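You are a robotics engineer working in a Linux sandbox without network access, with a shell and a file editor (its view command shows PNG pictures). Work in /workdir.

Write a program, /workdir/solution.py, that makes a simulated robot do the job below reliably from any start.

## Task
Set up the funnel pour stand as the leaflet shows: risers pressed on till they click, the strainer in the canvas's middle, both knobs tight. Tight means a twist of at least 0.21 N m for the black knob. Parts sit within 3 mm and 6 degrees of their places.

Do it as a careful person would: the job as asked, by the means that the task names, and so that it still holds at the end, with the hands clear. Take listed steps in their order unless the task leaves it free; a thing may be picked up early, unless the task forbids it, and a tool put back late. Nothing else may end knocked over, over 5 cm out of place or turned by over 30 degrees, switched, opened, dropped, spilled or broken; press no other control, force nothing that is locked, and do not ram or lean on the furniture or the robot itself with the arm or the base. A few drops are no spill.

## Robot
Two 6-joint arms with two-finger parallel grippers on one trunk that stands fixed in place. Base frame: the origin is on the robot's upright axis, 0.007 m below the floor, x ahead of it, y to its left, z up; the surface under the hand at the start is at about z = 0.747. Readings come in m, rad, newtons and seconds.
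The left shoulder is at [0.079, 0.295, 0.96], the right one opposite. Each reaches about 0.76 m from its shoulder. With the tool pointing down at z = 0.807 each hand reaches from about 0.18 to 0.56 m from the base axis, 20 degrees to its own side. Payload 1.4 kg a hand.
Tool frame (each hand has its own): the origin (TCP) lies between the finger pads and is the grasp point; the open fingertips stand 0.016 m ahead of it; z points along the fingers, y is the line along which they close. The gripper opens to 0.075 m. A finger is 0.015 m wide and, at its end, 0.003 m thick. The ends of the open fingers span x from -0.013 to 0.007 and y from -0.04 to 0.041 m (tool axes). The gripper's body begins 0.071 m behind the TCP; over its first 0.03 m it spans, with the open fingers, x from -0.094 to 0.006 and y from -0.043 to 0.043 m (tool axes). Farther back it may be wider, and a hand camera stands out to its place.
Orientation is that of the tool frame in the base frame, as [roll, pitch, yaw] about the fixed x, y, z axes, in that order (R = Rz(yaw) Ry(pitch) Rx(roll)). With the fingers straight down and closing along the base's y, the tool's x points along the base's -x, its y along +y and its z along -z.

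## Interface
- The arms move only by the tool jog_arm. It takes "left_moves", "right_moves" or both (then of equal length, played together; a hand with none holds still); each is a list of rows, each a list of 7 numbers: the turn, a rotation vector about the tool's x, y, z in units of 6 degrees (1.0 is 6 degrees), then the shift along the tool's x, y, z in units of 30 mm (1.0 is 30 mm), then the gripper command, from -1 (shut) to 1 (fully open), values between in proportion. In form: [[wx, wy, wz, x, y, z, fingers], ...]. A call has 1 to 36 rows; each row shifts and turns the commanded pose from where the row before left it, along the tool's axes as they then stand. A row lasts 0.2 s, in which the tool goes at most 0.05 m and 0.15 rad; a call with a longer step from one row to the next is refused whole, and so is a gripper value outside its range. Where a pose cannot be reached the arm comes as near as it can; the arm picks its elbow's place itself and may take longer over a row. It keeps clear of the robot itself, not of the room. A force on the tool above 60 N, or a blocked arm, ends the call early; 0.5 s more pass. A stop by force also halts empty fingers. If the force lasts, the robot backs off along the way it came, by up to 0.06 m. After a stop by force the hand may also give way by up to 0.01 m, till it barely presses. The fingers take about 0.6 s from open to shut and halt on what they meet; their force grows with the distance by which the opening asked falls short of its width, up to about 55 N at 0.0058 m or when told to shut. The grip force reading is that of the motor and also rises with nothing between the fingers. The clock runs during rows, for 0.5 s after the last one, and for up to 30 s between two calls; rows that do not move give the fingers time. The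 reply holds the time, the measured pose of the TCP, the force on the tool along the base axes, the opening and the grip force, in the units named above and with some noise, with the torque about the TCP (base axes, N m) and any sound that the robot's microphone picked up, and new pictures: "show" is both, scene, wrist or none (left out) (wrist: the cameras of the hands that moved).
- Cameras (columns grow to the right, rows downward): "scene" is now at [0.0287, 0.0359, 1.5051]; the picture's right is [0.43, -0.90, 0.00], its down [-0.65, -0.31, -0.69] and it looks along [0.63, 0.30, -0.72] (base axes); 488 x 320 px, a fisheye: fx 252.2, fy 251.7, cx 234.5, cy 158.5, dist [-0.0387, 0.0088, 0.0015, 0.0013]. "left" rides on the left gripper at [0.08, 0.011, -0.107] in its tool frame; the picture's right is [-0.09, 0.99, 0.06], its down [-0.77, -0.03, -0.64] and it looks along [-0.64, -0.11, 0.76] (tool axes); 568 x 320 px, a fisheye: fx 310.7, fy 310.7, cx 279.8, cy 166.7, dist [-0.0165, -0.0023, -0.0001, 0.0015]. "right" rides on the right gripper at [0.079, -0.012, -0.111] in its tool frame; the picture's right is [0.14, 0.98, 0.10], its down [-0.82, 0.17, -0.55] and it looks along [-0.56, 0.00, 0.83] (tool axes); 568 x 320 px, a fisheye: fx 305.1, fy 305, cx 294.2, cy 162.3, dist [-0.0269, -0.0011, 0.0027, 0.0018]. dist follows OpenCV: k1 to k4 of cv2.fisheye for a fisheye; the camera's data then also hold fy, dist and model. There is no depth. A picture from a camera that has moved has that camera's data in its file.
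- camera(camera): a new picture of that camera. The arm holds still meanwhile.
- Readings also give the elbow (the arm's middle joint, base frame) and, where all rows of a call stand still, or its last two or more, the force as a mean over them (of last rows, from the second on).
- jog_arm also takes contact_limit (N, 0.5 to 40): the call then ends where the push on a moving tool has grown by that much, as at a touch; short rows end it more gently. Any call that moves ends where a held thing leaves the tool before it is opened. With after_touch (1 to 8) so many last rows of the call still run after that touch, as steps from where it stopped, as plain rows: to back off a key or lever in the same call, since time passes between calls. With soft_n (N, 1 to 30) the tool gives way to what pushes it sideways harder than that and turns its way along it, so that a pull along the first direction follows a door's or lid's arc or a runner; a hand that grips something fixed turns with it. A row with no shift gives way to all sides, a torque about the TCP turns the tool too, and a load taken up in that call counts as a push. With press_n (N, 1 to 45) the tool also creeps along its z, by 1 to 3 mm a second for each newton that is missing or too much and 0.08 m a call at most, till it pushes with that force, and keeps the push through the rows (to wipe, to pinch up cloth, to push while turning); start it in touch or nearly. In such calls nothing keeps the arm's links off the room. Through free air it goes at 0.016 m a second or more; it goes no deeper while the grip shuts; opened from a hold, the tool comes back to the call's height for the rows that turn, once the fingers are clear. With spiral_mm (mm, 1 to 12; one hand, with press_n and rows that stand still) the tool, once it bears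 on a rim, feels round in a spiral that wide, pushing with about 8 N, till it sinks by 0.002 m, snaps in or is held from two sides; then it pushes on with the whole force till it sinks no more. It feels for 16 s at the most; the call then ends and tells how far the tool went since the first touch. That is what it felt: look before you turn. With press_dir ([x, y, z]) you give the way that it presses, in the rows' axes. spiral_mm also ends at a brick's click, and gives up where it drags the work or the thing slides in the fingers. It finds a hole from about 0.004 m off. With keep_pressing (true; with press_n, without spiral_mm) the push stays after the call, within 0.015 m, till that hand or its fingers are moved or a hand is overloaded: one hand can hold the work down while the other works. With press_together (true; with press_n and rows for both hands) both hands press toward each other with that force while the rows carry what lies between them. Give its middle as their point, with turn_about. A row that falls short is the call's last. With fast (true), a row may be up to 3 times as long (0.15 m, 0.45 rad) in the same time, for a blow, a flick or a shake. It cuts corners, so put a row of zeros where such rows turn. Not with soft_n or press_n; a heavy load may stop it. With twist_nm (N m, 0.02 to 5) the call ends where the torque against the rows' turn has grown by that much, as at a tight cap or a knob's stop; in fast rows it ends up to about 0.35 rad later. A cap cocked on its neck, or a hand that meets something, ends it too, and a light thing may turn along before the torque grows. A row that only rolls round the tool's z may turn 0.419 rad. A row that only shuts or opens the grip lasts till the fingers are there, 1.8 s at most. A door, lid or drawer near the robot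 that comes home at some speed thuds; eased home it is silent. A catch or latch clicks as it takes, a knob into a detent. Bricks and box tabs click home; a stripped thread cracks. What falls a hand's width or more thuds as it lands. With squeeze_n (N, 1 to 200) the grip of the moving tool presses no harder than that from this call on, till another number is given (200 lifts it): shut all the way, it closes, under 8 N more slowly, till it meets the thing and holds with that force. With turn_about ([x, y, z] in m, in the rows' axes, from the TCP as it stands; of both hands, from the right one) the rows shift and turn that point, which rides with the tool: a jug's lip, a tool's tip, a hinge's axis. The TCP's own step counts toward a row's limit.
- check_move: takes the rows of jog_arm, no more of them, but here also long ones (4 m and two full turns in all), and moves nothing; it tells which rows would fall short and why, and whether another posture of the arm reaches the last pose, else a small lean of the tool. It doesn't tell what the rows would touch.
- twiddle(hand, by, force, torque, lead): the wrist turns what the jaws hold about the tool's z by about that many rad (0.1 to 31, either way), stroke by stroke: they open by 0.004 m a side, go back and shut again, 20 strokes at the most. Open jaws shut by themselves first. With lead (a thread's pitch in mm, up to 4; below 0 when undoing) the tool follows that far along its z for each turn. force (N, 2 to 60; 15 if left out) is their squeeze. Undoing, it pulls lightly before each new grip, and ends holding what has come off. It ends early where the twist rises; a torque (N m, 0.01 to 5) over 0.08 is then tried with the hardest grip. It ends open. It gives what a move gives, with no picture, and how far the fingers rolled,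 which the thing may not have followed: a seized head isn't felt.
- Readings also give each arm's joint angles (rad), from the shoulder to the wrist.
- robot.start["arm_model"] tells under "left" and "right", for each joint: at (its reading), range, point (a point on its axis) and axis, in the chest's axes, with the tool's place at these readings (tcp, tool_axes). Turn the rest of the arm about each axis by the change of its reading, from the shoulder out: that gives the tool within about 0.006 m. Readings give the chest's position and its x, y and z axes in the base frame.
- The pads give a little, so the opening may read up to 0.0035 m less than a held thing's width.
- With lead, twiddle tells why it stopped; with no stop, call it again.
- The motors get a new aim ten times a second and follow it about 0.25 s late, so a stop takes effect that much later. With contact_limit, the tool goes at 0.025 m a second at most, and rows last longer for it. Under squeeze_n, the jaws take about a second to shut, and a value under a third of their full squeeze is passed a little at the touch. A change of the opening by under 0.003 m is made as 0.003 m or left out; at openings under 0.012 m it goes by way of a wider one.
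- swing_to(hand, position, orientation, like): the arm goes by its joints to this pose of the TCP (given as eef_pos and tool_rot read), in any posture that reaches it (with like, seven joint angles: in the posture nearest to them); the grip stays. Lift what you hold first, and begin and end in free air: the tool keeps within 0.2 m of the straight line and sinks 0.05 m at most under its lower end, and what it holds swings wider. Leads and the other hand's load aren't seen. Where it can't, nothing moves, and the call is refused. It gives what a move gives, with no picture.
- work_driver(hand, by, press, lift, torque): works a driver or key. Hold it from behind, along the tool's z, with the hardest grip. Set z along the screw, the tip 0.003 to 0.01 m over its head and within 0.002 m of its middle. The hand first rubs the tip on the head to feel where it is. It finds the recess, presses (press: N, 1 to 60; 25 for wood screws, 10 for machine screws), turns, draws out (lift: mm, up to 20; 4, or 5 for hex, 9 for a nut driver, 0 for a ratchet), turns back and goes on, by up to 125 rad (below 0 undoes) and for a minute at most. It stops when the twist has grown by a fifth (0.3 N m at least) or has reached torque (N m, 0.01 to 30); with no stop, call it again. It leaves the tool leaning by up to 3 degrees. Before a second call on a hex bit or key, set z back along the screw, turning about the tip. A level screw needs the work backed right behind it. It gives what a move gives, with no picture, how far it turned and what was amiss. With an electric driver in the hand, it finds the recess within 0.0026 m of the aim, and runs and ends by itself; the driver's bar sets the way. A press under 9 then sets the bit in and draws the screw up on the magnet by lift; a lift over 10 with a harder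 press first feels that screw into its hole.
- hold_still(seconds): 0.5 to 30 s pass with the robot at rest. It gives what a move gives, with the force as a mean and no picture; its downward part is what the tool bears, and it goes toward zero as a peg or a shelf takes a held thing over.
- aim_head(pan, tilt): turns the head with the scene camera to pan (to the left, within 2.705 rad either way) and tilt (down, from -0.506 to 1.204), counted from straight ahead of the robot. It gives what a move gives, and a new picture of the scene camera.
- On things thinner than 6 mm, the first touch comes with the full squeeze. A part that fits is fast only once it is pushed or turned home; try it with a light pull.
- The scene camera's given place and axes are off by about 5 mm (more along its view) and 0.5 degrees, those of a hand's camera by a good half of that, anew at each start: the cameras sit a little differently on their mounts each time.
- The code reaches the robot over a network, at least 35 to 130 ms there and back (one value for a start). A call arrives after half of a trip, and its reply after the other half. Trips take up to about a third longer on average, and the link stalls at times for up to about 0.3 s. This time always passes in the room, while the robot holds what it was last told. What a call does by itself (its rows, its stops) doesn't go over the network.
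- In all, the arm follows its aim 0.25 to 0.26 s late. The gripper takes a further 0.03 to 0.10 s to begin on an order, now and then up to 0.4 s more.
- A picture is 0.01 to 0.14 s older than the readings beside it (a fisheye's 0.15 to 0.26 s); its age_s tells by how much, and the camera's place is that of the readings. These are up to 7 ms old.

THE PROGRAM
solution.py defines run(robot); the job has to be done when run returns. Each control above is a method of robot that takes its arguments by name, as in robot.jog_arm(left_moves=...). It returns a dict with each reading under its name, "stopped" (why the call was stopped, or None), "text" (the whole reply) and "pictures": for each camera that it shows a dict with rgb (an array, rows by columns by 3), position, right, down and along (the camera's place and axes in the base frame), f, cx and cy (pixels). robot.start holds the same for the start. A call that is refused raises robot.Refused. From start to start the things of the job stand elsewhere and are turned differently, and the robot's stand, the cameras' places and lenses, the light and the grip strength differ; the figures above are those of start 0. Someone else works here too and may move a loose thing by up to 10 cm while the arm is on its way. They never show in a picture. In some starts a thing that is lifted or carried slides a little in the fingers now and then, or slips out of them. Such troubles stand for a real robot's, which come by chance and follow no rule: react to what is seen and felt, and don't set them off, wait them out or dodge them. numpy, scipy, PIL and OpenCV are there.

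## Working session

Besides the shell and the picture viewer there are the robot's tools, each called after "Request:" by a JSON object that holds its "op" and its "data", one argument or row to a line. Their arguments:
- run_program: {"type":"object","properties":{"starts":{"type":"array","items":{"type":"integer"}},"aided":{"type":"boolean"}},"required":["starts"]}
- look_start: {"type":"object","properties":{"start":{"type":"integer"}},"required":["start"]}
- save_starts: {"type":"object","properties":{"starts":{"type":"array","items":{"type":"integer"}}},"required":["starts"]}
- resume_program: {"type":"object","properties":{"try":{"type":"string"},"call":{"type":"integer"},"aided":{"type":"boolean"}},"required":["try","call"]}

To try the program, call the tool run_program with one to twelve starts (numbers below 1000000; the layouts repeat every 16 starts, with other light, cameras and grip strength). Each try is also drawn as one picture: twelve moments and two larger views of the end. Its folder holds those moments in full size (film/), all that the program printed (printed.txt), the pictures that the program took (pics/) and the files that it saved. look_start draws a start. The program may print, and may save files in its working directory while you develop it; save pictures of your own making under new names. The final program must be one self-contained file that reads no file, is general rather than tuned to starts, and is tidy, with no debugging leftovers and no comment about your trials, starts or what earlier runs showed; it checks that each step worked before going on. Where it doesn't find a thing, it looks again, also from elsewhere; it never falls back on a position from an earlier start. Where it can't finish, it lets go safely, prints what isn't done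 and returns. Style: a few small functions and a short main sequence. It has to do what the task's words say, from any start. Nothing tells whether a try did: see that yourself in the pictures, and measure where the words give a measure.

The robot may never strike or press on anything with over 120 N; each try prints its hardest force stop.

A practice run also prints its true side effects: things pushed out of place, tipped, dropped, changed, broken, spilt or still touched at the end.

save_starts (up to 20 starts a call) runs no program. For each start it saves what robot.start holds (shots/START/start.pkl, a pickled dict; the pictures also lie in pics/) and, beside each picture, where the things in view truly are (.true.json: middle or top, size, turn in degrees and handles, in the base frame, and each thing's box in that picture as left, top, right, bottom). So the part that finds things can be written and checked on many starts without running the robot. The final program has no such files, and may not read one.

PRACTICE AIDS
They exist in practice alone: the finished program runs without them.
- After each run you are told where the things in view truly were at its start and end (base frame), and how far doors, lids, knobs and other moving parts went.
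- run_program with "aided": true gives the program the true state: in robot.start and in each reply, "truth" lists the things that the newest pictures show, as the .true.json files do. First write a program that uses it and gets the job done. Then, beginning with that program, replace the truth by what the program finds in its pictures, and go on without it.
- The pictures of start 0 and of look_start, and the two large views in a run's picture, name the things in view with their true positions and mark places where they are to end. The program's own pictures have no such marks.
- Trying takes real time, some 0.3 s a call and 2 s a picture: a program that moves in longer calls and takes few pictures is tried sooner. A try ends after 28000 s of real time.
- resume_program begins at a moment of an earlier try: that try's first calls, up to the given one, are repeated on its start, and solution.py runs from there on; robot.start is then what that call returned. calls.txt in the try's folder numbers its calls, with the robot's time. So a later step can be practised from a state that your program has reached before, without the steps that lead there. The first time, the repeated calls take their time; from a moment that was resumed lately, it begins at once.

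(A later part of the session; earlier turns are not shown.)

```bash
cd /workdir && cat src/e_bench.py src/c_models.py
```

```text
# ---------------------------------------------------------------- the bench

FOUND, SURE = 0.32, 0.45  # the lowest scores that count as a sighting, and as a sure one
FLOORS = {PAN: PAN_FLOOR * MM, CANVAS: 17 * MM}


class Thing:
    def __init__(self, name, kind, colour):
        self.name, self.kind, self.colour = name, kind, colour
        self.pose = self.origin = None
        self.seen = self.placed = self.perched = self.badly_held = False
        self.wound, self.twists = 0.0, []

    @property
    def centre(self):
        return apply(self.pose, self.kind.shape.centre)


class Bench:
    """The table, what is on it and the two arms that work there."""

    def __init__(self, robot):
        self.robot, self.table, self.top, self.head_error = robot, 0.74, None, np.eye(4)
        self.things = [Thing(*entry) for entry in KIT]
        self.pan, = self.named("drip pan")
        self.setbacks, self.clicked, self.latest, self.loose_knob, self.doubts = 0, False, None, None, []
        self.arms = [Arm(robot, name, self) for name in ("right", "left")]

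    @property
    def holder(self):
        return next((arm for arm in self.arms if arm.held), None)

    @property
    def placed(self):
        return [thing for thing in self.things if thing.placed]

    def stand(self, *shells):
        """The pan's fittings and all that is placed on them, as one shape."""
        return joined([(thing.kind.detail, inv(self.pan.pose) @ thing.pose) for thing in self.placed], shells)

    def named(self, name):
        return [thing for thing in self.things if thing.name == name]

    def obstacles(self, *ignored):
        return [(TRUNK, UPRIGHT)] + [(t.kind.body, t.pose) for t in self.things if t not in ignored and t.pose is not None]

    def wobbly(self, *ignored):
        """The funnels that stand on their spouts."""
        return [(shape, pose) for shape, pose in self.obstacles(*ignored, *self.placed) if shape is FUNNEL.body and pose[2, 2] > 0.9]

    def cover(self, *ignored):
        return self.obstacles(*ignored, *self.named("support"))

    def move(self, thing, pose):
        """Notes a thing's new pose; the pan and what is placed on it go together."""
        if thing.placed:
            step = pose @ inv(thing.pose)
            for other in self.things:
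                other.pose = step @ other.pose if other.placed else other.pose
        thing.pose = pose

    def level(self, point):
        """The height of what lies under a point: the table, the pan's floor or the canvas on its risers."""
        floors = [t.pose[2, 3] + FLOORS[t.kind] for t in self.things if t.placed and t.kind in FLOORS
                  and (abs(apply(inv(t.pose), point)[:2]) < t.kind.shape.half[:2]).all()]
        return max(floors, default=self.table)

    def search(self, view, thing, middle, span):
        view.others = self.cover(thing)
        level = self.table if max(span) > 0.15 else self.level(middle)
        score, pose = search(view, thing, np.r_[middle[:2], level], span)
        if pose is not None:
            pose = stud_first(view, thing, pose)
            pose[2, 3] += max(level - thing.kind.shape.bottom(pose), 0)
        return score, pose

    def use(self, arm):
        """Gets every other arm out of the way; the one that came last goes first."""
        for other in sorted(self.arms, key=lambda other: other is not self.latest):
            if other is not arm and not other.away:
                other.travel(other.parked)
        return arm

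    def look_down(self, y):
        """The head's picture of the table around a line straight ahead, y to the left."""
        view = View(self.robot.aim_head(pan=1.8 * y, tilt=1.0)["pictures"]["scene"])
        view.pose, view.blockers = self.head_error @ view.pose, [(TRUNK, shift(-0.012 * X)), *self.arms[0].body, *self.arms[1].body]
        return view

    def look_at(self, point, far, choice=0):
        """A hand's picture of a point; each choice looks from another side."""
        options = [(cost + 2 * arm.away, arm, q)
                   for arm in self.arms for q, cost in zip(*arm.outlooks(point, far, (0.4, 0.55, 0.1)[choice]))]
        if not options:
            raise Trouble("no hand can look there")
        for _ in range(choice + 1):
            _, arm, q = min(options, key=lambda option: option[0])
            options = [option for option in options if option[1] is not arm or norm(option[2] - q) > 1.0] or options
        arm.opening = arm.opening if arm.held else OPEN
        self.use(arm).travel(q)
        return arm.look()


def survey(bench, things):
    """Finds things with the head's camera."""
    bench.use(None)
    views = {y: bench.look_down(y) for y in (0.25, -0.25)}
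    for thing in things:
        x, depth = (0.78, 0.15) if thing.kind is LEAFLET else (0.49, 0.32)
        found = [(*bench.search(view, thing, (x, y), (depth, 0.32)), view) for y, view in views.items()]
        score, pose, view = max(found, key=lambda entry: entry[0])
        if thing is bench.pan:
            stripe = np.linspace((-0.05, -0.093, 0.018), (0.05, -0.093, 0.018), 9)
            pose = max(pose, pose @ spin(Z, np.pi), key=lambda p: tint(view.sample(view.rgb, view.project(apply(p, stripe))))[:, 0].mean())
        bench.move(thing, pose)
        log("survey", thing.name, score, thing.centre, thing.pose[:3, 2])
    return views


def survey_stand(bench):
    """Looks with the head whether the stand has been moved, and if so, where to."""
    bench.use(None)
    last, shape = shift(*bench.pan.pose[:2, 3], bench.table) @ heading(bench.pan.pose), bench.stand(PAN_RIM)
    view = bench.look_down(last[1, 3])
    view.others = bench.cover(*bench.placed)
    guesses = [pose for _, pose in sweep(view, shape, last @ spin(Z, np.arange(-45, 46, 3) * DEG), (0.12, 0.12), lambda points: 1 + 0 * points[..., 0])]
    pose, score = best_of(track(view, shape, guess, RESTING, 6) for guess in (last, *guesses))
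    moved = score > FOUND and norm(gap(last, pose) * [1, 1, 0, 0, 0, 0.15]) > 0.012
    log("stand", score, track(view, shape, last, RESTING, 6)[1], gap(last, pose) * 1000, moved)
    bench.move(bench.pan, shift(*pose[:2, 3], bench.table) @ heading(pose) if moved else last)
    return moved


def review(bench, view, thing):
    """Brings the poses of a thing's loose neighbours up to date."""
    for other in bench.things:
        if other.pose is not None and not other.placed and other is not thing and other.kind is not TRESTLE:
            if other.kind.body.distance(apply(inv(other.pose), thing.centre[None]))[0] < 0.1 + thing.kind.shape.radius / 2:
                if other.kind is LEAFLET:
                    view.others = bench.cover(other)
                    pose, score = track(view, LEAFLET.shape, other.pose, RESTING[:5] + [0.02], 20, (0.015, 0.015, 0, 0, 0, 0))
                elif view.shows(other.centre[None]).all():
                    score, pose = bench.search(view, other, other.centre, [0.06 if other.kind is FUNNEL else 0.025] * 2)
                else:
                    continue
                log("  review", other.name, score, pose is not None and (apply(pose, other.kind.shape.centre) - other.centre) * 1000)
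                if score > FOUND + 0.05:
                    other.pose, other.seen = pose, True


def hunt(bench, thing):
    """Looks the table over with the hands' cameras, and takes what is most like the thing."""
    last = bench.pan.centre if thing.pose is None else thing.centre
    spots = [np.array([x, bench.pan.centre[1] + y, bench.table]) for x in (0.34, 0.62) for y in (-0.42, -0.22, 0, 0.28)]
    best = 0.0
    for spot in sorted(spots, key=lambda spot: norm(spot - last)):
        score, pose = bench.search(bench.look_at(spot, 0.32), thing, spot, (0.17, 0.17))
        log("hunt", thing.name, spot, score, pose is not None and pose[:3, 3])
        if score > best:
            best, thing.pose = max((best, thing.pose), (score - 0.05 * (norm(pose[:3, 3] - last) > 0.15), pose), key=lambda found: found[0])
        if best > SURE:
            break


def locate(bench, thing, rounds=3, sure=SURE):
    """Finds a loose thing from close by; where it is gone, looks for it all over. Tells whether it is found."""
    for attempt in range(rounds):
        if attempt or thing.pose is None:
            hunt(bench, thing)
        for choice in range(3):
            before = thing.centre
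            view = bench.look_at(before, 0.23 + 0.4 * thing.kind.shape.radius, choice)
            review(bench, view, thing)
            score, pose = bench.search(view, thing, before, (0.025, 0.025))
            if score < SURE:
                score, pose = max((score, pose), bench.search(view, thing, before, (0.12, 0.12)), key=lambda found: found[0])
            log("locate", thing.name, score, pose is not None and ((apply(pose, thing.kind.shape.centre) - before) * 1000, pose[:3, 2]))
            confirmed = choice and score > FOUND - 0.04 and norm(apply(pose, thing.kind.shape.centre) - before) < 6 * MM
            if score > FOUND or confirmed:
                thing.pose = pose
                if norm(thing.centre - before) < 0.035 and (score > sure - 0.03 * choice or attempt or confirmed and thing.kind is FUNNEL):
                    return True
            elif choice:
                break
    thing.pose = None
    return False


def sight_pan(bench, view):
    guess, slack = bench.pan.pose, [0.02] * 3 + [0.1] * 3
    rough = best_of(fit([view], PAN.shape, move @ guess, slack, widths=(8, 5, 2.5, 1.3)) for move in slide(view, PAN.shape, guess, 44, 3))
    return fit([view], PAN_DETAIL, rough[0], slack, widths=(3, 2, 1.3))


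def calibrate(bench):
    """Finds each arm's joint errors, its camera's seat and the pan's pose from pictures of the pan."""
    first, sightings = bench.pan.pose, []
    spread = np.r_[0.008, 0.008, 0.008, 0.01, np.tile([0.015, 0.015, 0.012, 0.05, 0.03, 0.06, 0.007, 0.007, 0.007], 2)]

    def misfit(x):
        values = x * spread
        bench.pan.pose = nudged(first, np.r_[values[:3], 0, 0, values[3]])
        bench.arms[0].error, bench.arms[1].error = values[4:13], values[13:]
        return np.concatenate([x] + [weight @ gap(arm.frames(q)[2] @ arm.mount @ seen, bench.pan.pose) for arm, q, seen, weight in sightings])

    x = np.zeros(len(spread))
    for arm in bench.arms:
        choices, cost = bench.use(arm).outlooks(bench.pan.centre, 0.29)
        apart, views = np.full(len(choices), 2.0), []
        while len(views) < 8 and sum(s[0] is arm for s in sightings) < 5:
            goal = choices[np.argmax(apart - 0.3 * cost)]
            apart = np.minimum(apart, norm(choices - goal, axis=1))
            arm.travel(goal)
            view = arm.look()
            pose, score, info = sight_pan(bench, view)
            if score > 0.45:
                noise = 4 * inv(info + np.eye(6)) + np.diag([0.8 * MM] * 3 + [0.3 * DEG] * 3) ** 2
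                sightings.append((arm, arm.q, inv(view.pose) @ pose, np.linalg.cholesky(inv(noise)).T))
            log("sight", arm.name, score, gap(pose, bench.pan.pose) * 1000)
            view.pose, view.blockers = arm.given_mount, []
            views.append(view)
            seat = fit(views, finger_outline(OPEN), np.eye(4), [0.003] * 3 + [0.004] * 3, widths=(12, 8, 5, 2.5, 1.3))[0]
            arm.mount = inv(seat) @ arm.given_mount
            x = least_squares(misfit, x).x
            misfit(x)
            bench.table = bench.pan.pose[2, 3]
        if sum(s[0] is arm for s in sightings) < 3:
            return False
    log("calibrated", x, misfit(x)[len(x):].std(), bench.pan.pose[:3, 3])
    return True


def take_stock(bench):
    """Finds everything, and ties arms and cameras to the pan, which has to lie still meanwhile."""
    for _ in range(4):
        for thing in bench.things:
            thing.pose = None
        survey(bench, bench.things)
        seen = bench.pan.pose
        if calibrate(bench):
            known = bench.pan.pose
            survey(bench, [bench.pan])
            if norm(gap(seen, bench.pan.pose)[:2]) < 0.012:
                break
    else:
        raise Trouble("the hands' cameras don't find the drip pan")
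    bench.head_error = shift(gap(seen, known)[:3])
    for thing in bench.things:
        thing.pose = bench.head_error @ thing.pose
        thing.pose[2, 3] = bench.table + min(thing.kind.rests, key=lambda rest: abs(rest[2, 2] - thing.pose[2, 2]))[2, 3]
    bench.pan.pose, bench.pan.seen, bench.pan.placed = known, True, True
    for thing in bench.things:
        if not thing.seen and thing.kind.grips is not None:
            locate(bench, thing, 2)
    for name, kind in ("canvas", REST), ("bridge", TRESTLE):
        part, = bench.named(name)
        if part.pose is None:
            raise Trouble("the %s isn't to be found" % name)
        bench.things.append(Thing("support", kind, WOOD))
        bench.things[-1].pose = part.pose @ inv(part.kind.rests[0])
    sides = ConvexHull([t.centre[:2] for t in bench.things if t.pose is not None]).equations
    spots = np.mgrid[0.2:0.7:0.02, -0.6:0.6:0.02, 1:2].reshape(3, -1).T
    spots = spots[(spots @ sides.T).max(axis=1) < 0] * [1, 1, bench.table]
    bench.top = spots[BRIDGE.shape.distance(apply(inv(part.pose), spots)) > 0.045, :2]


# ---------------------------------------------------------------- the robot's shape and joints

FINGER_OUTLINE = np.array([(6.0, 23.1, -63), (8.2, 22.3, -52.7), (7.6, 6.35, -12.9), (7.4, 1.8, 13.4),
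                           (5.5, 0.05, 16.85), (-7.15, -0.45, 13.3), (-41.7, 1.2, -27.4)])
FINGER_TIP = np.array([(7, 0, 16), (7, 2, 16), (-7, 0, 15), (-7, 2, 15), (7, 2, -65), (7, 14, -65), (-74, 2, -65)])
FINGER_ROOT = np.array([(7.5, 1, -12), (7.5, 6, -12), (8, 23, -53), (8, 23, -70), (8, 3, -70), (-40, 3, -70)])
FINGERS = {side: Shape([piece * [1, side, 1] for piece in (FINGER_TIP, FINGER_ROOT)]) for side in (1, -1)}
SLIDE = Shape([box((-94, -18), 58, (-90, -60)), box((-20, 8), (-60, 0), (-80, -61))])
LINKS = [Shape([box((-100, -20), 40, (-30, 270))], step=1000), Shape([box((-80, 36), 38, (-36, 110))], step=1000),
         Shape([box((-80, -8), 36, (-200, -80)), box((0, 100), 30, (-136, -95))], step=1000), Shape([box(36, 40, (0, 300))], step=1000)]

# Balls (x, y, z, radius) that fill the moving parts, for keeping clear of things.
FINGER_BALLS = MM * np.array([(5, 1, 14, 2), (-5, 1, 13, 2), (3.5, 1, 4, 3.5), (-11, 1, 4, 3.5), (2, 2, -8, 5),
                              (-10, 2, -8, 5), (-20, 2, -8, 5), (0, 5, -22, 7), (-16, 4, -22, 6), (-31, 3, -22, 6),
                              (-2, 8, -38, 10), (-24, 7, -38, 9), (-44, 4, -38, 8), (-4, 12, -56, 12),
                              (-30, 11, -56, 11), (-58, 9, -56, 10), (-84, 6, -66, 10)])
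HAND_BALLS = MM * np.array([(x, y, -80, 15) for x in (-79, -44, -9) for y in (-31, 0, 31)]
                           + [(x, y, -70, 10) for x in (-84, -56, -28, -2) for y in (-49, 49)]
                           + [(-44, 0, z, 31) for z in (-110, -140, -170)]
                           + [(20, 0, -105, 14), (50, 0, -110, 14), (84, -12, -118, 16), (84, 12, -118, 16)])
WRIST_BALLS = MM * np.array([(0, 0, 0, 36), (-20, 0, 40, 34), (-45, 0, 74, 34)])
FOREARM_BALLS = MM * np.array([(-60, 0, z, 33) for z in (60, 110, 160, 205)])
UPPER_ARM_BALLS = MM * np.array([(0, 0, z, 38) for z in (155, 210, 264)])
TRUNK = Shape([box(172, 430, (700, 856))] + [lathe((85, 850), (85, 990), x=60, y=y, sides=12) for y in (-300, 300)], step=1000)

JOINT_LOW = np.array([-2.583, -1.535, 0.3, -1.535, 0.035, -2.059])
JOINT_HIGH = np.array([3.019, 2.059, 3.054, 1.535, 3.106, 2.059])
UPRIGHT, DOWN = np.eye(4), turn(np.pi * Y)


def hand_blockers(tool, width):
    return [(SLIDE, tool)] + [(FINGERS[side], tool @ shift(side * width / 2 * Y)) for side in FINGERS]


def finger_outline(width):
    return Shape([], [((FINGER_OUTLINE + width / MM / 2 * Y) * [1, side, 1], X) for side in (1, -1)], step=2)


def links(side, q):
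    """The poses of forearm, wrist, tool and upper arm at joint angles q, for the right (side 1) or left (-1) arm."""
    q = np.moveaxis(q, -1, 0)
    shoulder = shift(0.06, -0.3 * side, 0.96) @ spin(Z, side * q[0]) @ shift(0.02 * X) @ spin(Y, q[1])
    forearm = shoulder @ shift(0.264 * Z) @ spin(Y, q[2])
    wrist = forearm @ shift(-0.06, 0, 0.245) @ spin(Y, q[3])
    roll = wrist @ shift(0.074 * Z) @ spin(X, side * (q[4] - np.pi / 2)) @ spin(Z, side * q[5])
    return forearm, wrist, roll @ shift(0.044, 0, 0.1663), shoulder


def joint_angles(side, tool):
    """The inverse of links. A pose out of reach gives an elbow angle below its limit."""
    R = tool[..., :3, :3]
    x, y, z = np.moveaxis(tool[..., :3, 3] - R @ [0.044, 0, 0.1663] - [0.06, -0.3 * side, 0.96], -1, 0)
    bearing = np.arctan2(y, x)
    R = spin(Z, -bearing)[..., :3, :3] @ R
    pitch = np.arctan2(R[..., 0, 2], R[..., 2, 2]) % (2 * np.pi)
    yaw, roll = -np.arcsin(R[..., 1, 2].clip(-1, 1)), np.arctan2(R[..., 1, 0], R[..., 1, 1])
    out, up = np.hypot(x, y) - 0.02 - 0.074 * np.sin(pitch), z - 0.074 * np.cos(pitch)
    upper, fore = 0.264, np.hypot(0.06, 0.245)
    bend = np.arccos(((out ** 2 + up ** 2 - upper ** 2 - fore ** 2) / (2 * upper * fore)).clip(-1, 1))
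    shoulder = np.arctan2(out, up) - np.arctan2(fore * np.sin(bend), upper + fore * np.cos(bend))
    elbow = bend + np.arctan2(0.06, 0.245)
    return np.stack([side * bearing, shoulder, elbow, pitch - shoulder - elbow, np.pi / 2 + side * yaw, side * roll], -1)


def strain(q):
    """A cost that grows as joints near their limits."""
    room = np.minimum(q - JOINT_LOW, JOINT_HIGH - q)
    return np.where(room.min(axis=-1) > 0.05, np.maximum([0.25, 0.25, 0.7, 0.25, 0.25, 0.25] - room, 0) ** 2 @ [40, 40, 14, 40, 40, 40], np.inf)


# ---------------------------------------------------------------- the kit

def grips(points, tilts, depth, leans=(0,)):
    """Tool poses in a part's frame that close along its y on a point, depth ahead of the TCP."""
    return np.array([shift(np.array(point) * MM) @ spin(X, lean * DEG) @ spin(Y, tilt * DEG) @ DOWN @ shift(-depth * MM * Z)
                     for point in points for lean in leans for tilt in tilts])


def lying(tilt, height, middle):
    """A resting pose: the part's axis tilted, with the point at `middle` along it at `height`."""
    return shift(height * MM * Z) @ spin(Y, tilt * DEG) @ shift(-middle * MM * Z)


def prised(dip):
    """The pose of a canvas in shut fingers that dip, against a level one that prises them apart."""
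    tip = np.array([CANVAS_BITE - 75, 0, 17]) * MM
    return shift(tip) @ spin(Y, dip) @ shift(-tip - (CANVAS_BITE * np.sin(dip) + 17 * (np.cos(dip) - 1)) / 2 * MM * Z)


class Kind:
    """What is known of a sort of thing. `sides` counts its equal turns about its own z."""

    def __init__(self, shape, sides, rests=(UPRIGHT,), grips=None, squeeze=200):
        self.shape, self.sides, self.grips, self.squeeze = shape, sides, grips, squeeze
        self.spare, self.weight, self.foot = 0.016, 0.0, np.zeros(3)
        self.play = np.array([2 * MM, 0.7 * MM, 2 * MM, 0.015, 0.06, 0.015])
        self.spins = self.turns = spin(Z, np.arange(sides) * 2 * np.pi / sides)
        self.rests, self.steady, self.drops, self.swivel, self.sways = rests, rests[:1], self.spins, 0, []
        self.body = self.detail = shape

    def width(self, grips):
        return np.ptp(apply(inv(grips), self.shape.corners)[..., 1], axis=-1)


ROUND = 24
PAN_FLOOR, POST_LENGTH, SPAN, PEG = 8.5, 126.0, 125.0, 42.0
PAN_FITTINGS = ([box((s * SPAN - 17, s * SPAN + 17), 17, (PAN_FLOOR, 34)) for s in (-1, 1)]
                + [lathe((4.05, PAN_FLOOR), (4.05, 18.2), x=a * PEG, y=b * PEG, sides=12) for a in (-1, 1) for b in (-1, 1)]
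                + [box(60, (-95.4, -90.3), (11.6, 20))])
SOCKET_MOUTHS = [hole(14.55, 34, x=s * SPAN, sides=4) for s in (-1, 1)]
PAN_RIM = np.vstack([lathe((10, 0), (12, 17), (11, 19), x=a * 142.3, y=b * 82.8, sides=16) for a in (-1, 1) for b in (-1, 1)])
PAN_DETAIL = Shape(PAN_FITTINGS, SOCKET_MOUTHS, step=3)
PAN_BODY = Shape([*PAN_FITTINGS, box(155, 95, (0, PAN_FLOOR))]
                 + [box(*span, (0, 20)) * [s, s, 1] for s in (-1, 1) for span in ((155, (89, 95)), ((149, 155), 95))])
PAN = Kind(Shape(PAN_FITTINGS, SOCKET_MOUTHS, [PAN_RIM], step=8), 1)
STAND = Kind(Shape([box(100, 30, (0, 4)), box(100, 22, (4, 36))], [hole(10, 36, x=x) for x in (-70, 0, 70)], step=8, bold=2), 2)
LEAFLET = Kind(Shape([np.array([(x, y, z) for y in (-210, 210) for x, z in ((-67, 0), (67, 265), (67, 0))], float)], step=12), 1)
REST = Kind(Shape([box(35, 35, (0, 50))], step=6), 4)
TRESTLE = Kind(Shape([box(84, 6, (0, 14))] + [box((x - 6, x + 6), 30, (0, 14)) for x in (-90, 90)], step=8), 2)

RISER = Kind(Shape([lathe((15, 0), (15, 30)), lathe((6.7, 30), (6.7, 36.5), (3.8, 39))], [hole(4.5, 0, -Z)]), ROUND,
             [lying(90, 15, 19.5), UPRIGHT], np.concatenate([grips([(0, 0, 18)], np.arange(-135, 136, 7.5), 7),
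                                                   shift(19.5 * MM * Z) @ spin(X, [-np.pi / 2, np.pi / 2]) @ shift(-8 * MM * Z)]))
KNOB = Kind(Shape([lathe((15.8, 5), (15.8, 16), sides=8), lathe((9, 0), (9, 5))], [hole(4.1, 16), hole(4.1, 0, -Z)]), 8,
            [UPRIGHT], grips([(0, 0, 11.5)], np.arange(-67.5, 46, 7.5), 9.5), 30)
STRAINER = Kind(Shape([lathe((18.6, 0), (25.8, 24.5))]), ROUND,
                [UPRIGHT], grips([(0, 0, 24)], np.arange(-60, 53, 7.5), 5), 7)
FUNNEL = Kind(Shape([lathe((3.8, 0), (8.9, 16), (8.9, 25)), lathe((12.4, 25), (12.4, 27), (23, 51), (23, 66))]), ROUND,
              [UPRIGHT, lying(71, 14.3, 33), lying(180, 33, 33)], grips([(0, 0, 58)], np.arange(-120, 121, 7.5), 4), 30)
POST = Kind(Shape([box(9.6, 9.6, (0, POST_LENGTH)), lathe((3.7, POST_LENGTH), (3.6, 142), sides=12)], step=6), 4,
            [lying(90, 10, 71)], np.concatenate([grips([(0, 0, 65), (0, 0, 90), (0, 0, 112)], np.arange(-130, 131, 5), 10.5),
                                              grips([(0, 0, 20), (0, 0, 40)], (-115, -90, -65, 65, 90, 115), 10.5)]))
BRIDGE = Kind(Shape([box(145, 17.8, (0, 10))], [hole(4.5, 10, x=x) for x in (-SPAN, SPAN)]
                    + [hole(9.6, 10, x=x) for x in (-56, 0, 56)], step=8, bold=3), 2,
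              [shift(14 * MM * Z), UPRIGHT], np.concatenate([grips([(-66, 0, 6)], np.arange(-45, 31, 7.5), 11),
                                                             grips([(-66, 0, 6)], np.arange(-30, -7, 7.5), 11, (-10, 10, -16, 16))]))
CANVAS_BITE = 23  # by which the fingertips reach over the canvas's edge; any deeper, they would wedge its rest in the frame
CANVAS_EDGE = [shift((CANVAS_BITE - 91) * MM, y * MM, 8.5 * MM) @ spin(Z, yaw * DEG) @ spin(Y, np.pi / 2) @ spin(Z, roll * DEG)
               for y in (-10, 0, 10) for yaw in range(-30, 31, 15) for roll in (-90, 90)]
CANVAS = Kind(Shape([box(75, 75, (0, 17))], step=8), 4, [shift(36 * MM * Z)], np.array(CANVAS_EDGE), 30)
CANVAS.spins = np.array([side @ prised(dip * DEG) for side in CANVAS.spins for dip in (15, 20, 25, 30, 35)])
CANVAS.spare, BRIDGE.foot = 0.028, -SPAN * MM * X
RISER.drops = np.array([side @ shift(abs(tilt) * 0.25 * MM * Z) @ spin(Y, tilt * DEG)
                        for side in RISER.spins for tilt in (0, -15, 15, -22.5, 22.5)])
KNOB.sways, BRIDGE.sways = spin(Z, [-0.4, -0.86]), [shift(BRIDGE.foot + 0.024 * Z) @ spin(Y, -0.1) @ shift(-BRIDGE.foot)]
PAN.body, PAN.detail, FUNNEL.detail = PAN_BODY, PAN_DETAIL, Shape(FUNNEL.shape.pieces, [hole(21.5, 66)])
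POST.weight, BRIDGE.weight, CANVAS.weight = 1.2, 0.6, 0.6
POST.play = BRIDGE.play = POST.play * [0.6, 0.5, 0.6, 0.5, 0.1, 0.5]
FUNNEL.play = FUNNEL.play * [1, 1.5, 1, 3, 1.5, 3]
POST.swivel = BRIDGE.swivel = CANVAS.swivel = FUNNEL.swivel = 9
RISER.steady, FUNNEL.steady, BRIDGE.steady, CANVAS.steady = RISER.rests, FUNNEL.rests[1:2], [], []

# Colours: the lowest and highest redness, yellowness and brightness against the table.
WHITE, BLACK = ((-0.1, -0.1, -0.5), (0.16, 0.24, 2)), ((-0.1, -0.15, -3), (0.16, 0.2, -0.5))
YELLOW, WOOD = ((0.05, 0.8, -0.6), (0.4, 4, 2)), ((0.1, 0.2, -1.0), (0.6, 1.4, 0.5))
PINK, PURPLE = ((0.45, -0.2, -0.5), (1.1, 0.3, 1)), ((0.45, -1.2, -3), (2.0, -0.05, -0.3))
TEAL = (-2.5, -1.2, -3), (-0.5, -0.1, 0.2)
KIT = [("leaflet", LEAFLET, WHITE), ("drip pan", PAN, WHITE), ("canvas", CANVAS, WHITE), ("bridge", BRIDGE, WOOD),
       ("funnel stand", STAND, WOOD), ("strainer", STRAINER, PINK), ("purple funnel", FUNNEL, PURPLE),
       ("teal funnel", FUNNEL, TEAL), *[("riser", RISER, YELLOW)] * 4, *[("post", POST, WHITE)] * 2,
       ("white funnel", FUNNEL, WHITE), *[("knob", KNOB, BLACK)] * 2]
```

```bash
cd /workdir && cat src/a_geom.py src/b_view.py; cat dev/full.py; cat dev/fin.py; python3 dev/fin.py 058
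```

```text
import itertools
from contextlib import suppress
from functools import partial

import cv2
import numpy as np
from scipy.ndimage import maximum_filter
from scipy.optimize import least_squares
from scipy.spatial import ConvexHull
from scipy.spatial.transform import Rotation

cv2.setNumThreads(1)
MM, DEG = 0.001, np.pi / 180
X, Y, Z = np.eye(3)
norm, inv = np.linalg.norm, np.linalg.inv


# ---------------------------------------------------------------- poses

def unit(v):
    return v / np.maximum(norm(v, axis=-1, keepdims=True), 1e-12)


def shift(*offset):
    T = np.eye(4)
    T[:3, 3] = np.ravel(offset)
    return T


def turn(rotvec):
    T = np.eye(4)
    T[:3, :3] = cv2.Rodrigues(np.asarray(rotvec, float))[0]
    return T


def spin(axis, angles):
    """Turns about one axis, for one angle or an array of them."""
    K = np.zeros((4, 4))
    K[:3, :3] = np.cross(np.eye(3), axis)
    angles = np.asarray(angles)[..., None, None]
    return np.eye(4) + np.sin(angles) * K + (1 - np.cos(angles)) * (K @ K)


def rotvec(T):
    R = T[:3, :3]
    if np.trace(R) > 2.9999:
        return np.array([R[2, 1] - R[1, 2], R[0, 2] - R[2, 0], R[1, 0] - R[0, 1]]) / 2
    return cv2.Rodrigues(np.ascontiguousarray(R))[0].ravel()


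def frame(x, y, z, origin=(0, 0, 0)):
    return np.vstack([np.column_stack([x, y, z, origin]), [0, 0, 0, 1]])


def apply(T, points):
    return points @ np.swapaxes(T[..., :3, :3], -1, -2) + (T[:3, 3] if T.ndim == 2 else T[..., None, :3, 3])


def nudged(T, step):
    """T shifted by step[:3] and turned about its own origin by step[3:], both in the outer axes."""
    out = turn(step[3:]) @ T
    out[:3, 3] = T[:3, 3] + step[:3]
    return out


def gap(A, B):
    """The step that nudges A onto B."""
    return np.concatenate([B[:3, 3] - A[:3, 3], rotvec(B[:3, :3] @ A[:3, :3].T)])


def nearest(poses, T):
    return poses[norm(poses - T, axis=(1, 2)).argmin()]


def heading(T):
    """The turn about the vertical that a nearly upright pose has."""
    return spin(Z, np.arctan2(T[1, 0], T[0, 0]))


def angle(a, b):
    return np.arccos(np.clip(unit(a) @ unit(b), -1, 1))


# ---------------------------------------------------------------- shapes (given in mm)

def box(x, y, z):
    """Corners of a box; each argument is a (low, high) pair or a half width."""
    spans = [(-s, s) if np.isscalar(s) else s for s in (x, y, z)]
    return np.array(list(itertools.product(*spans)), float)


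def ring(radius, z, x=0.0, y=0.0, sides=24):
    a = (np.arange(sides) + 0.5) * 2 * np.pi / sides
    return np.column_stack([x + radius * np.cos(a), y + radius * np.sin(a), np.full(sides, z)])


def hole(radius, z, facing=Z, **where):
    rim = ring(radius, z, **where)
    return np.vstack([rim, rim[:1]]), facing


def lathe(*profile, **where):
    return np.vstack([ring(radius, z, **where) for radius, z in profile])


class Shape:
    """A union of convex pieces. Marks are lines (points, outward normal) on it, which count `bold` times; open shells hide nothing."""

    def __init__(self, pieces, marks=(), shells=(), step=4.0, bold=1):
        self.pieces, self.marks, self.planes, edges = pieces, marks, [], []
        for points in [*pieces, *shells]:
            hull = ConvexHull(points)
            self.planes.append(np.unique(hull.equations.round(4), axis=0) * [1, 1, 1, MM])
            normals = hull.equations[:, :3]
            for face, (corners, others) in enumerate(zip(hull.simplices, hull.neighbors)):
                for k, other in enumerate(others):
                    if other > face and normals[face] @ normals[other] < 0.99999:
                        a, b = points[np.delete(corners, k)]
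                        edges.append((a, b, normals[face], normals[other], normals[face] @ normals[other] < 0.6))
        del self.planes[len(pieces):]
        for line, normal in marks:
            edges += [(a, b, normal, normal, True) for a, b in zip(line, line[1:])]
        rows = []
        for a, b, first, second, sharp in edges:
            n = int(np.ceil(norm(b - a) / step - 0.01))
            rows += [[*(a + (b - a) * (i + 0.5) / n) * MM, *(b - a) / n * MM, *first, *second, sharp] for i in range(n)]
        self.points, self.tangents, self.first, self.second, sharp = np.hsplit(np.array(rows), [3, 6, 9, 12])
        self.sharp = sharp[:, 0] > 0
        self.tangents[(self.first == self.second).all(axis=1)] *= bold
        self.corners = np.vstack([*pieces, *shells, *(line for line, _ in marks)]) * MM
        self.centre = (self.corners.max(axis=0) + self.corners.min(axis=0)) / 2
        self.half = np.ptp(self.corners, axis=0) / 2
        self.radius = norm(self.corners - self.centre, axis=1).max()

    def distance(self, points):
        """Roughly how far each point lies outside."""
        return np.min([(points @ p[:, :3].T + p[:, 3]).max(axis=1) for p in self.planes], axis=0)

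    def bottom(self, pose):
        return apply(pose, self.corners)[:, 2].min()

    def hides(self, points, eye, grow=-0.3 * MM):
        out = np.zeros(len(points), bool)
        near = norm(np.cross(unit(points - eye), self.centre - eye), axis=1) < self.radius + 2 * MM
        for p in self.planes if near.any() else ():
            rate = (eye - points[near]) @ p[:, :3].T + 1e-12
            t = (grow - points[near] @ p[:, :3].T - p[:, 3]) / rate
            out[near] |= np.where(rate < 0, t, 0).max(axis=1, initial=0) < np.where(rate > 0, t, 1).min(axis=1, initial=1)
        return out

    def facing(self, eye):
        first, second = (((eye - self.points) * n).sum(axis=1) > 0 for n in (self.first, self.second))
        return np.flatnonzero((first != second) | (self.sharp & first))

    def outline(self, eye):
        """Indices of the edge samples that show from a place."""
        index = self.facing(eye)
        return index[~self.hides(self.points[index], eye)]


def hidden(obstacles, points, eye):
    """Which points the obstacles (shape, pose) hide from a place."""
    out = np.zeros(len(points), bool)
    for shape, pose in obstacles:
        back = inv(pose)
        out[~out] = shape.hides(apply(back, points[~out]), apply(back, eye), 1.0 * MM)
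    return out


def distance(obstacles, points, reach):
    """How far points lie from the nearest obstacle, up to reach."""
    room = np.full(points.shape[:-1], reach)
    x, y, z = np.ascontiguousarray(np.moveaxis(points, -1, 0))
    for shape, pose in obstacles:
        centre, half = apply(pose, shape.centre), abs(pose[:3, :3]) @ shape.half
        near = (abs(x - centre[0]) - half[0] < room) & (abs(y - centre[1]) - half[1] < room) & (z - centre[2] - half[2] < room)
        room[near] = np.minimum(room[near], shape.distance(apply(inv(pose), points[near])))
    return room


def clearance(balls, obstacles, reach, floor=0.0):
    """The room, up to reach, around each of some balls (centres, radii)."""
    centres, radii = balls
    return np.minimum(distance(obstacles, centres, radii + reach), centres[..., 2] - floor) - radii


def joined(parts, shells=()):
    """One shape made of several (shape, pose)."""
    pieces = [apply(pose, piece * MM) / MM for shape, pose in parts for piece in shape.pieces]
    marks = [(apply(pose, line * MM) / MM, pose[:3, :3] @ normal) for shape, pose in parts for line, normal in shape.marks]
    return Shape(pieces, marks, shells)
# ---------------------------------------------------------------- pictures

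RESTING = [0.01, 0.01, 0.004, 0.012, 0.012, 0.2]  # how far a thing on the table may differ from a guess
OPPONENT = np.array([[0.33, 0.33, 0.33], [1.0, -1.0, 0.0], [0.4, 0.4, -0.8]], np.float32)


def gradients(rgb):
    smooth, level = cv2.GaussianBlur(rgb, (0, 0), 0.8), cv2.GaussianBlur(rgb, (0, 0), 5) + 20
    return [cv2.transform(cv2.Sobel(smooth, -1, a, 1 - a, scale=0.125) / level, OPPONENT) for a in (1, 0)]


def edginess(gx, gy, nx, ny):
    """From 0 to 1: how clearly the gradients show an edge across a normal."""
    across, along = (np.sqrt(np.einsum("ijk,ijk->ij", g, g)) for g in (gx * nx + gy * ny, gx * ny - gy * nx))
    strength = np.maximum(across - 0.7 * along, 0)
    return strength / (strength + 0.03)


def tint(rgb):
    """Redness, yellowness and brightness, as logarithms."""
    r, g, b = np.moveaxis(np.log(rgb + 12), -1, 0)
    return np.stack([r - g, (r + g) / 2 - b, np.max([r, g, b], axis=0)], axis=-1)


class View:
    """One picture, with its lens, the camera's pose and the things (shape, pose) that may block it."""

    def __init__(self, picture):
        self.rgb = np.ascontiguousarray(picture["rgb"][..., :3], np.float32)
        self.size = np.array(self.rgb.shape[1::-1])
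        self.focal = np.array([picture["f"], picture.get("fy", picture["f"])])
        self.centre = np.array([picture["cx"], picture["cy"]])
        self.lens = np.r_[np.asarray(picture["dist"])[::-1], 1.0]
        self.pose = frame(picture["right"], picture["down"], picture["along"], picture["position"])
        self.blockers, self.others = [], []
        self.gradients = gradients(self.rgb)

    def pixels(self, local):
        r = np.maximum(np.hypot(local[..., 0], local[..., 1]), 1e-9)
        theta = np.minimum(np.arctan2(r, local[..., 2]), 1.5)
        return local[..., :2] * (theta * np.polyval(self.lens, theta ** 2) / r)[..., None] * self.focal + self.centre

    def project(self, points):
        return self.pixels(apply(inv(self.pose), points))

    def rays(self, pixels):
        flat = (np.asarray(pixels, float) - self.centre) / self.focal
        theta = bent = norm(flat, axis=-1, keepdims=True)
        for _ in range(5):
            theta = bent / np.polyval(self.lens, theta ** 2)
        return np.concatenate([unit(flat) * np.sin(theta), np.cos(theta)], axis=-1) @ self.pose[:3, :3].T

    def on_level(self, pixels, z):
        rays = self.rays(pixels)
        return self.pose[:3, 3] + rays * (z - self.pose[2, 3]) / np.minimum(rays[..., 2:], -1e-3)

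    def sample(self, image, pixels):
        grid = np.asarray(pixels, np.float32)
        out = cv2.remap(image, grid.reshape(len(grid), -1, 2), None, cv2.INTER_LINEAR, borderMode=cv2.BORDER_REPLICATE)
        return out.reshape(grid.shape[:-1] + image.shape[2:])

    def shows(self, points):
        uv = self.project(points)
        clear = ((uv > 3) & (uv < self.size - 4)).all(axis=1) & (norm((uv - self.centre) / self.focal, axis=1) < 0.98)
        clear[clear] = ~hidden(self.blockers + self.others, points[clear], self.pose[:3, 3])
        return clear

    def outline(self, shape, pose):
        """The shape's visible edge samples: own points, pixels, normals in the picture and lengths."""
        index = shape.outline(apply(inv(pose), self.pose[:3, 3]))
        index = index[self.shows(apply(pose, shape.points[index]))]
        points, half = shape.points[index], shape.tangents[index] / 2
        a, uv, b = self.project(apply(pose, np.array([points - half, points, points + half])))
        return points, uv, unit(b - a) @ [[0, 1], [-1, 0]], np.minimum(norm(b - a, axis=1), 6)

    def edginess(self, pixels, normals):
        """Edginess across each sample's normal, at pixels given as samples by places."""
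        return edginess(*(self.sample(g, pixels) for g in self.gradients), *normals.T.astype(np.float32)[..., None, None])


class Edges:
    """The edges that a picture offers near a shape's outline, and how a pose agrees with them."""

    def __init__(self, view, shape, pose, reach):
        self.view = view
        self.points, self.uv, self.normals, self.length = view.outline(shape, pose)
        steps = np.arange(-reach - 1, reach + 2)
        e = np.zeros((0, len(steps)))
        if len(self.uv):
            e = view.edginess(self.uv[:, None] + self.normals[:, None] * steps[:, None], self.normals)
        before, here, after = e[:, :-2], e[:, 1:-1], e[:, 2:]
        self.strength = np.where((here >= before) & (here > after), np.maximum(here - 0.12, 0), 0)
        self.offsets = steps[1:-1] + np.clip((after - before) / (4 * here - 2 * before - 2 * after + 1e-6), -0.5, 0.5)

    def travel(self, local_pose):
        return ((self.view.pixels(apply(local_pose, self.points)) - self.uv) * self.normals).sum(axis=1)

    def match(self, travel, width):
        """For each sample: how far off its likeliest edge lies (pixels), and that edge's weight."""
        miss = self.offsets - travel[:, None]
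        weight = self.strength * np.exp(-0.5 * (miss / width) ** 2)
        rows, best = np.arange(len(miss)), weight.argmax(axis=1)
        return miss[rows, best], weight[rows, best]


def fit(views, shape, pose, slack, prior=None, widths=(5, 2.5, 1.3)):
    """Fits a shape's edges to pictures. slack is the prior pose's uncertainty: three shifts and three turns, or six such steps.

    Returns the pose, a score from 0 to 1 and the information matrix that the pictures gave."""
    prior = pose if prior is None else prior
    stiffness = inv(slack.T @ slack if np.ndim(slack) == 2 else np.diag(np.square(slack)))
    for width in widths:
        found = [Edges(view, shape, pose, int(2 * width + 2)) for view in views]
        for _ in range(4):
            info, pull, score, total = np.zeros((6, 6)), np.zeros(6), 0.0, 10.0
            trials = [pose] + [nudged(pose, 1e-5 * e) for e in np.eye(6)]
            for edges in found:
                back = inv(edges.view.pose)
                travel = np.array([edges.travel(back @ T) for T in trials])
                slope = (travel[1:] - travel[0]) / 1e-5
                miss, weight = edges.match(travel[0], width)
                weighted = slope * weight * edges.length / (6 * width ** 2)
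                info, pull = info + weighted @ slope.T, pull + weighted @ miss
                score, total = score + weight @ edges.length, total + edges.length.sum()
            pose = nudged(pose, np.linalg.solve(info + stiffness, pull + stiffness @ gap(pose, prior)))
    return pose, score / total, info


def slide(view, shape, pose, reach, count=1):
    """The best shifts of the shape's outline over the picture, as turns about the camera."""
    _, uv, normals, length = view.outline(shape, pose)
    if len(uv) < 8:
        return [np.eye(4)]
    keep = slice(None, None, 1 + len(uv) // 200)
    uv, normals, length = uv[keep], normals[keep], length[keep]
    eye, rays = view.pose[:3, 3], view.rays(uv)
    middle = unit(rays.mean(axis=0))
    first = unit(np.cross(middle, view.pose[:3, 0]))
    axes = np.array([first, np.cross(middle, first)]) / view.focal[0]
    flow = np.stack([view.project(eye + rays + np.cross(axis, rays)) - uv for axis in axes], axis=1)
    steps = np.arange(-(reach // 2), reach // 2 + 1) * 2.0
    grid = np.stack(np.meshgrid(steps, steps), axis=-1).reshape(-1, 2)
    score = (length @ view.edginess(uv[:, None] + grid @ flow, normals)).reshape(len(steps), -1).astype(np.float32)
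    peaks = np.where(score >= cv2.dilate(score, np.ones((5, 5))), score, 0).ravel()
    return [shift(eye) @ turn(grid[i] @ axes) @ shift(-eye) for i in np.argsort(-peaks)[:count]]


def likeness(view, colour, table, points):
    """From 0 to 1: how much the picture at these points has a colour (low and high tints) and not the table's."""
    seen = tint(view.sample(view.rgb, view.project(points)))
    relative = seen - table[2] * Z
    alike = np.exp(-0.5 * (((relative - relative.clip(*colour)) / [0.08, 0.1, 0.15]) ** 2).sum(axis=-1))
    if colour is not WOOD:
        alike *= 1 - np.exp(-0.5 * (((seen - table) / [0.08, 0.1, 0.4]) ** 2).sum(axis=-1))
    return np.where(view.shows(points.reshape(-1, 3)).reshape(alike.shape), alike, 0.1).astype(np.float32)


def sweep(view, shape, poses, span, coloured):
    """Slides a shape's outline at each pose over a top view of the table. Returns the best matches as (score, pose)."""
    eye = view.pose[:3, 3]
    middle = np.r_[poses[0][:2, 3], apply(poses[0], shape.points)[:, 2].mean()]
    cell = max(0.8 * norm(middle - eye) / view.focal[0], min(shape.radius / 22, 0.004))
    (nx, ny), rim = (np.array(span) / cell).astype(int), int(1.8 * shape.radius / cell)
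    plane = middle + np.moveaxis(np.mgrid[-nx - rim:nx + rim + 1, -ny - rim:ny + rim + 1, 0:1][..., 0], 0, -1) * cell
    shown = view.shows(plane.reshape(-1, 3)).reshape(plane.shape[:2])
    gy, gx = gradients(view.sample(cv2.GaussianBlur(view.rgb, (0, 0), 0.4 * cell * view.focal[0] / norm(middle - eye)), view.project(plane)))
    edges = [np.where(shown, edginess(gx, gy, *np.float32([np.sin(a), -np.cos(a)])), 0.2) for a in np.arange(12) * np.pi / 12]
    alike, scores = coloured(plane), []
    for pose in poses:
        index = shape.outline(apply(inv(pose), eye))
        ends = apply(pose, shape.points[index] + np.multiply.outer([-0.5, 0.5], shape.tangents[index])) - eye
        a, b = (ends * (middle[2] - eye[2]) / ends[..., 2:] + eye - middle)[..., :2] / cell
        length = np.cumsum(norm(b - a, axis=1))
        even = np.searchsorted(length, np.linspace(0, length[-1], 64))
        places, ways = ((a + b)[even] / 2).clip(-rim, rim), np.round(np.arctan2(*(b - a)[even].T[::-1]) * 12 / np.pi).astype(int) % 12
        inside = 0.55 * places[::4] + 0.45 * places.mean(axis=0)
        outline = sum(edges[k][i:i + 2 * nx + 1, j:j + 2 * ny + 1] for k, (i, j) in zip(ways, places.round().astype(int) + rim))
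        colour = sum(alike[i:i + 2 * nx + 1, j:j + 2 * ny + 1] for i, j in inside.round().astype(int) + rim)
        scores.append(outline * np.sqrt(colour))
    scores = np.array(scores)
    peaks = np.argwhere(scores >= np.maximum(maximum_filter(scores, 7, mode="wrap"), 0.7 * scores.max()))
    peaks = peaks[np.argsort(-scores[tuple(peaks.T)])[:5]]
    return [(scores[k, i, j], shift((i - nx) * cell, (j - ny) * cell, 0) @ poses[k]) for k, i, j in peaks]


def search(view, thing, centre, span):
    """The likeliest resting pose of a thing within span (x, y) of a point on the table, and its score."""
    kind, best = thing.kind, (0.0, None)
    around = centre + np.mgrid[-1:1:15j, -1:1:15j, 0:1].reshape(3, -1).T * (np.r_[span, 0] + kind.shape.radius)
    around = around[view.shows(around)]
    if len(around) < 10:
        return best
    coloured = partial(likeness, view, thing.colour, np.median(tint(view.sample(view.rgb, view.project(around))), axis=0))
    matches = []
    for rest in kind.rests:
        yaws = np.arange(0, 360 // kind.sides if abs(rest[2, 2]) > 0.99 else 360, 7.5 if kind.shape.radius < 0.1 else 3) * DEG
        odds = 1.0 if rest is kind.rests[0] else 0.88
        matches += [(odds * score, odds, pose) for score, pose in sweep(view, kind.shape, shift(centre) @ spin(Z, yaws) @ rest, span, coloured)]
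    for _, odds, start in sorted(matches, key=lambda match: -match[0])[:7]:
        if kind.shape.half[2] * norm(start[:2, 3] - centre[:2]) > 2 * MM * (view.pose[2, 3] - centre[2]):  # a tall thing looks different there
            start = sweep(view, kind.shape, start[None], (0.02, 0.02), coloured)[0][1]
        pose, score, _ = fit([view], kind.shape, start, RESTING, widths=(3, 2, 1.3))
        inside = apply(pose, 0.55 * kind.shape.points + 0.45 * kind.shape.points.mean(axis=0))
        best = max(best, (odds * score * np.sqrt(coloured(inside).mean()), pose), key=lambda found: found[0])
    return best


def stud_first(view, thing, pose):
    """Turns a post's pose end for end where the picture shows its stud at the other end."""
    def evidence(pose):
        stud = apply(pose, np.outer([0.133, 0.136, 0.139], Z))
        sight, before = unit(view.pose[:3, 3] - stud[1]), 0 if thing.pose is None else 0.04 * thing.pose[:3, 2] @ pose[:3, 2]
        if not (view.shows(stud).all() and -0.55 < sight @ pose[:3, 2] < 0.7):
            return before
        across = np.outer([-0.008, 0, 0.008], unit(np.cross(sight, pose[:3, 2])))
        left, middle, right = tint(view.sample(view.rgb, view.project(stud + across[:, None]))).mean(axis=1) * [2, 1.5, 1]
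        return before + min(norm(middle - left), norm(middle - right)) - 0.22

    return max(pose, pose @ shift(POST_LENGTH * MM * Z) @ spin(X, np.pi), key=evidence) if thing.kind is POST else pose


def best_of(fits):
    return max(fits, key=lambda found: found[1])


def track(view, shape, pose, slack, reach, spread=(0, 0, 0, 0, 0, 0)):
    """Fits a shape that lies within reach pixels of a pose, or of poses spread around it. Returns pose and score."""
    starts = [nudged(pose, np.array(step)) for step in itertools.product(*({-s, 0, s} for s in spread))]
    return best_of(fit([view], shape, move @ start, slack, start)[:2]
                   for start in starts for move in [np.eye(4), *slide(view, shape, start, reach, 2)])
STATE['until'] = 5600
run = wrap(run)
import glob,re,sys
for d in sorted(glob.glob('/workdir/runs/%s_start*'%sys.argv[1])):
    o=[]
    for l in open(d+'/log.txt'):
        m=re.search(r'(DONE [a-z]+|tight|started) .*TRUE \[ *(\S+) +(\S+) +([\d.]+) *\] tilt (\d+)',l)
        if m and 'riser' not in l and 'post' not in l and 'DONE knob' not in l:
            x,y,z=map(float,m.groups()[1:4]);x-=min((0,56,-56,125,-125),key=lambda s:abs(s-x))
            o.append('%s %.1f,%.1f'%(m.group(1).split()[-1][:3],x,y))
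    if len(o)>7: print(d[14:],' | '.join(o))
058_start26 can -0.0,0.0 | str -1.2,-0.7 | bri 1.0,-0.2 | sta 0.2,-0.2 | tig 0.1,1.1 | tig 1.1,-0.4 | pur 0.9,1.4 | whi 0.4,1.9 | tea 1.0,2.2
058_start35 can -2.0,-1.0 | str -2.0,-1.0 | bri -1.0,-0.0 | sta -0.1,2.8 | tig 0.0,-0.8 | tig 0.0,0.8 | pur 0.0,1.0 | whi 1.0,1.0 | tea 0.0,1.0
058_start38 can 1.0,-0.3 | str 1.2,0.7 | bri -0.3,-1.0 | sta 0.6,0.3 | tig 0.4,-0.6 | tig -0.1,1.5 | pur 0.0,1.4 | whi 0.9,2.9 | tea 1.5,3.3
058_start40 can -1.0,0.0 | str 0.0,-0.0 | bri -1.0,0.0 | sta 0.0,-1.4 | tig -0.1,0.4 | tig 0.1,0.6 | pur -2.0,1.0 | whi -2.0,-0.9 | tea -1.0,0.1
058_start49 can 0.1,1.0 | str 0.1,1.0 | bri 1.1,0.9 | sta -1.5,-1.9 | tig -0.9,-1.9 | tig -0.3,-0.0 | pur -1.1,2.0 | whi 0.2,2.0 | tea -1.5,2.3
058_start55 can 0.0,0.0 | str -1.0,0.2 | bri 0.0,0.0 | sta 0.1,-0.9 | tig -1.1,1.1 | tig -0.9,-0.7 | pur -1.1,-0.1 | whi -2.2,-0.6 | tea -2.1,-0.3
058_start57 can -0.3,-1.0 | str 1.0,-0.3 | bri -1.2,-0.7 | sta 0.1,-2.6 | tig -0.7,0.7 | tig -0.6,-1.4 | pur 0.2,1.4 | whi -1.0,0.3 | tea -0.9,-0.2
058_start59 can -0.0,-0.0 | str -1.0,0.1 | bri -0.0,-0.0 | sta -2.8,0.6 | tig -0.1,0.6 | tig -0.9,-0.5 | pur 0.1,3.9 | whi 0.2,3.0 | tea -0.8,3.1
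058_start60 can -1.0,-1.0 | str 0.0,-1.0 | bri 1.0,-1.0 | sta 0.0,-0.0 | tig 0.0,-3.0 | tig 0.0,-1.0 | pur 0.0,1.0 | whi -0.0,0.0 | tea 0.0,-0.0
058_start62 can -1.0,-0.2 | str -1.9,-0.5 | bri -1.0,-0.2 | sta 0.1,-1.8 | tig -0.9,0.6 | tig 0.6,0.4 | pur 0.7,-1.4 | whi 0.5,-1.9 | tea 0.0,-1.5
058_start63 can 0.0,0.0 | str 0.0,0.0 | bri -0.1,1.0 | sta 0.0,0.8 | tig 0.0,-0.8 | tig -0.9,-0.3 | pur -0.4,0.1 | whi -0.1,1.0 | tea -0.7,0.7
```

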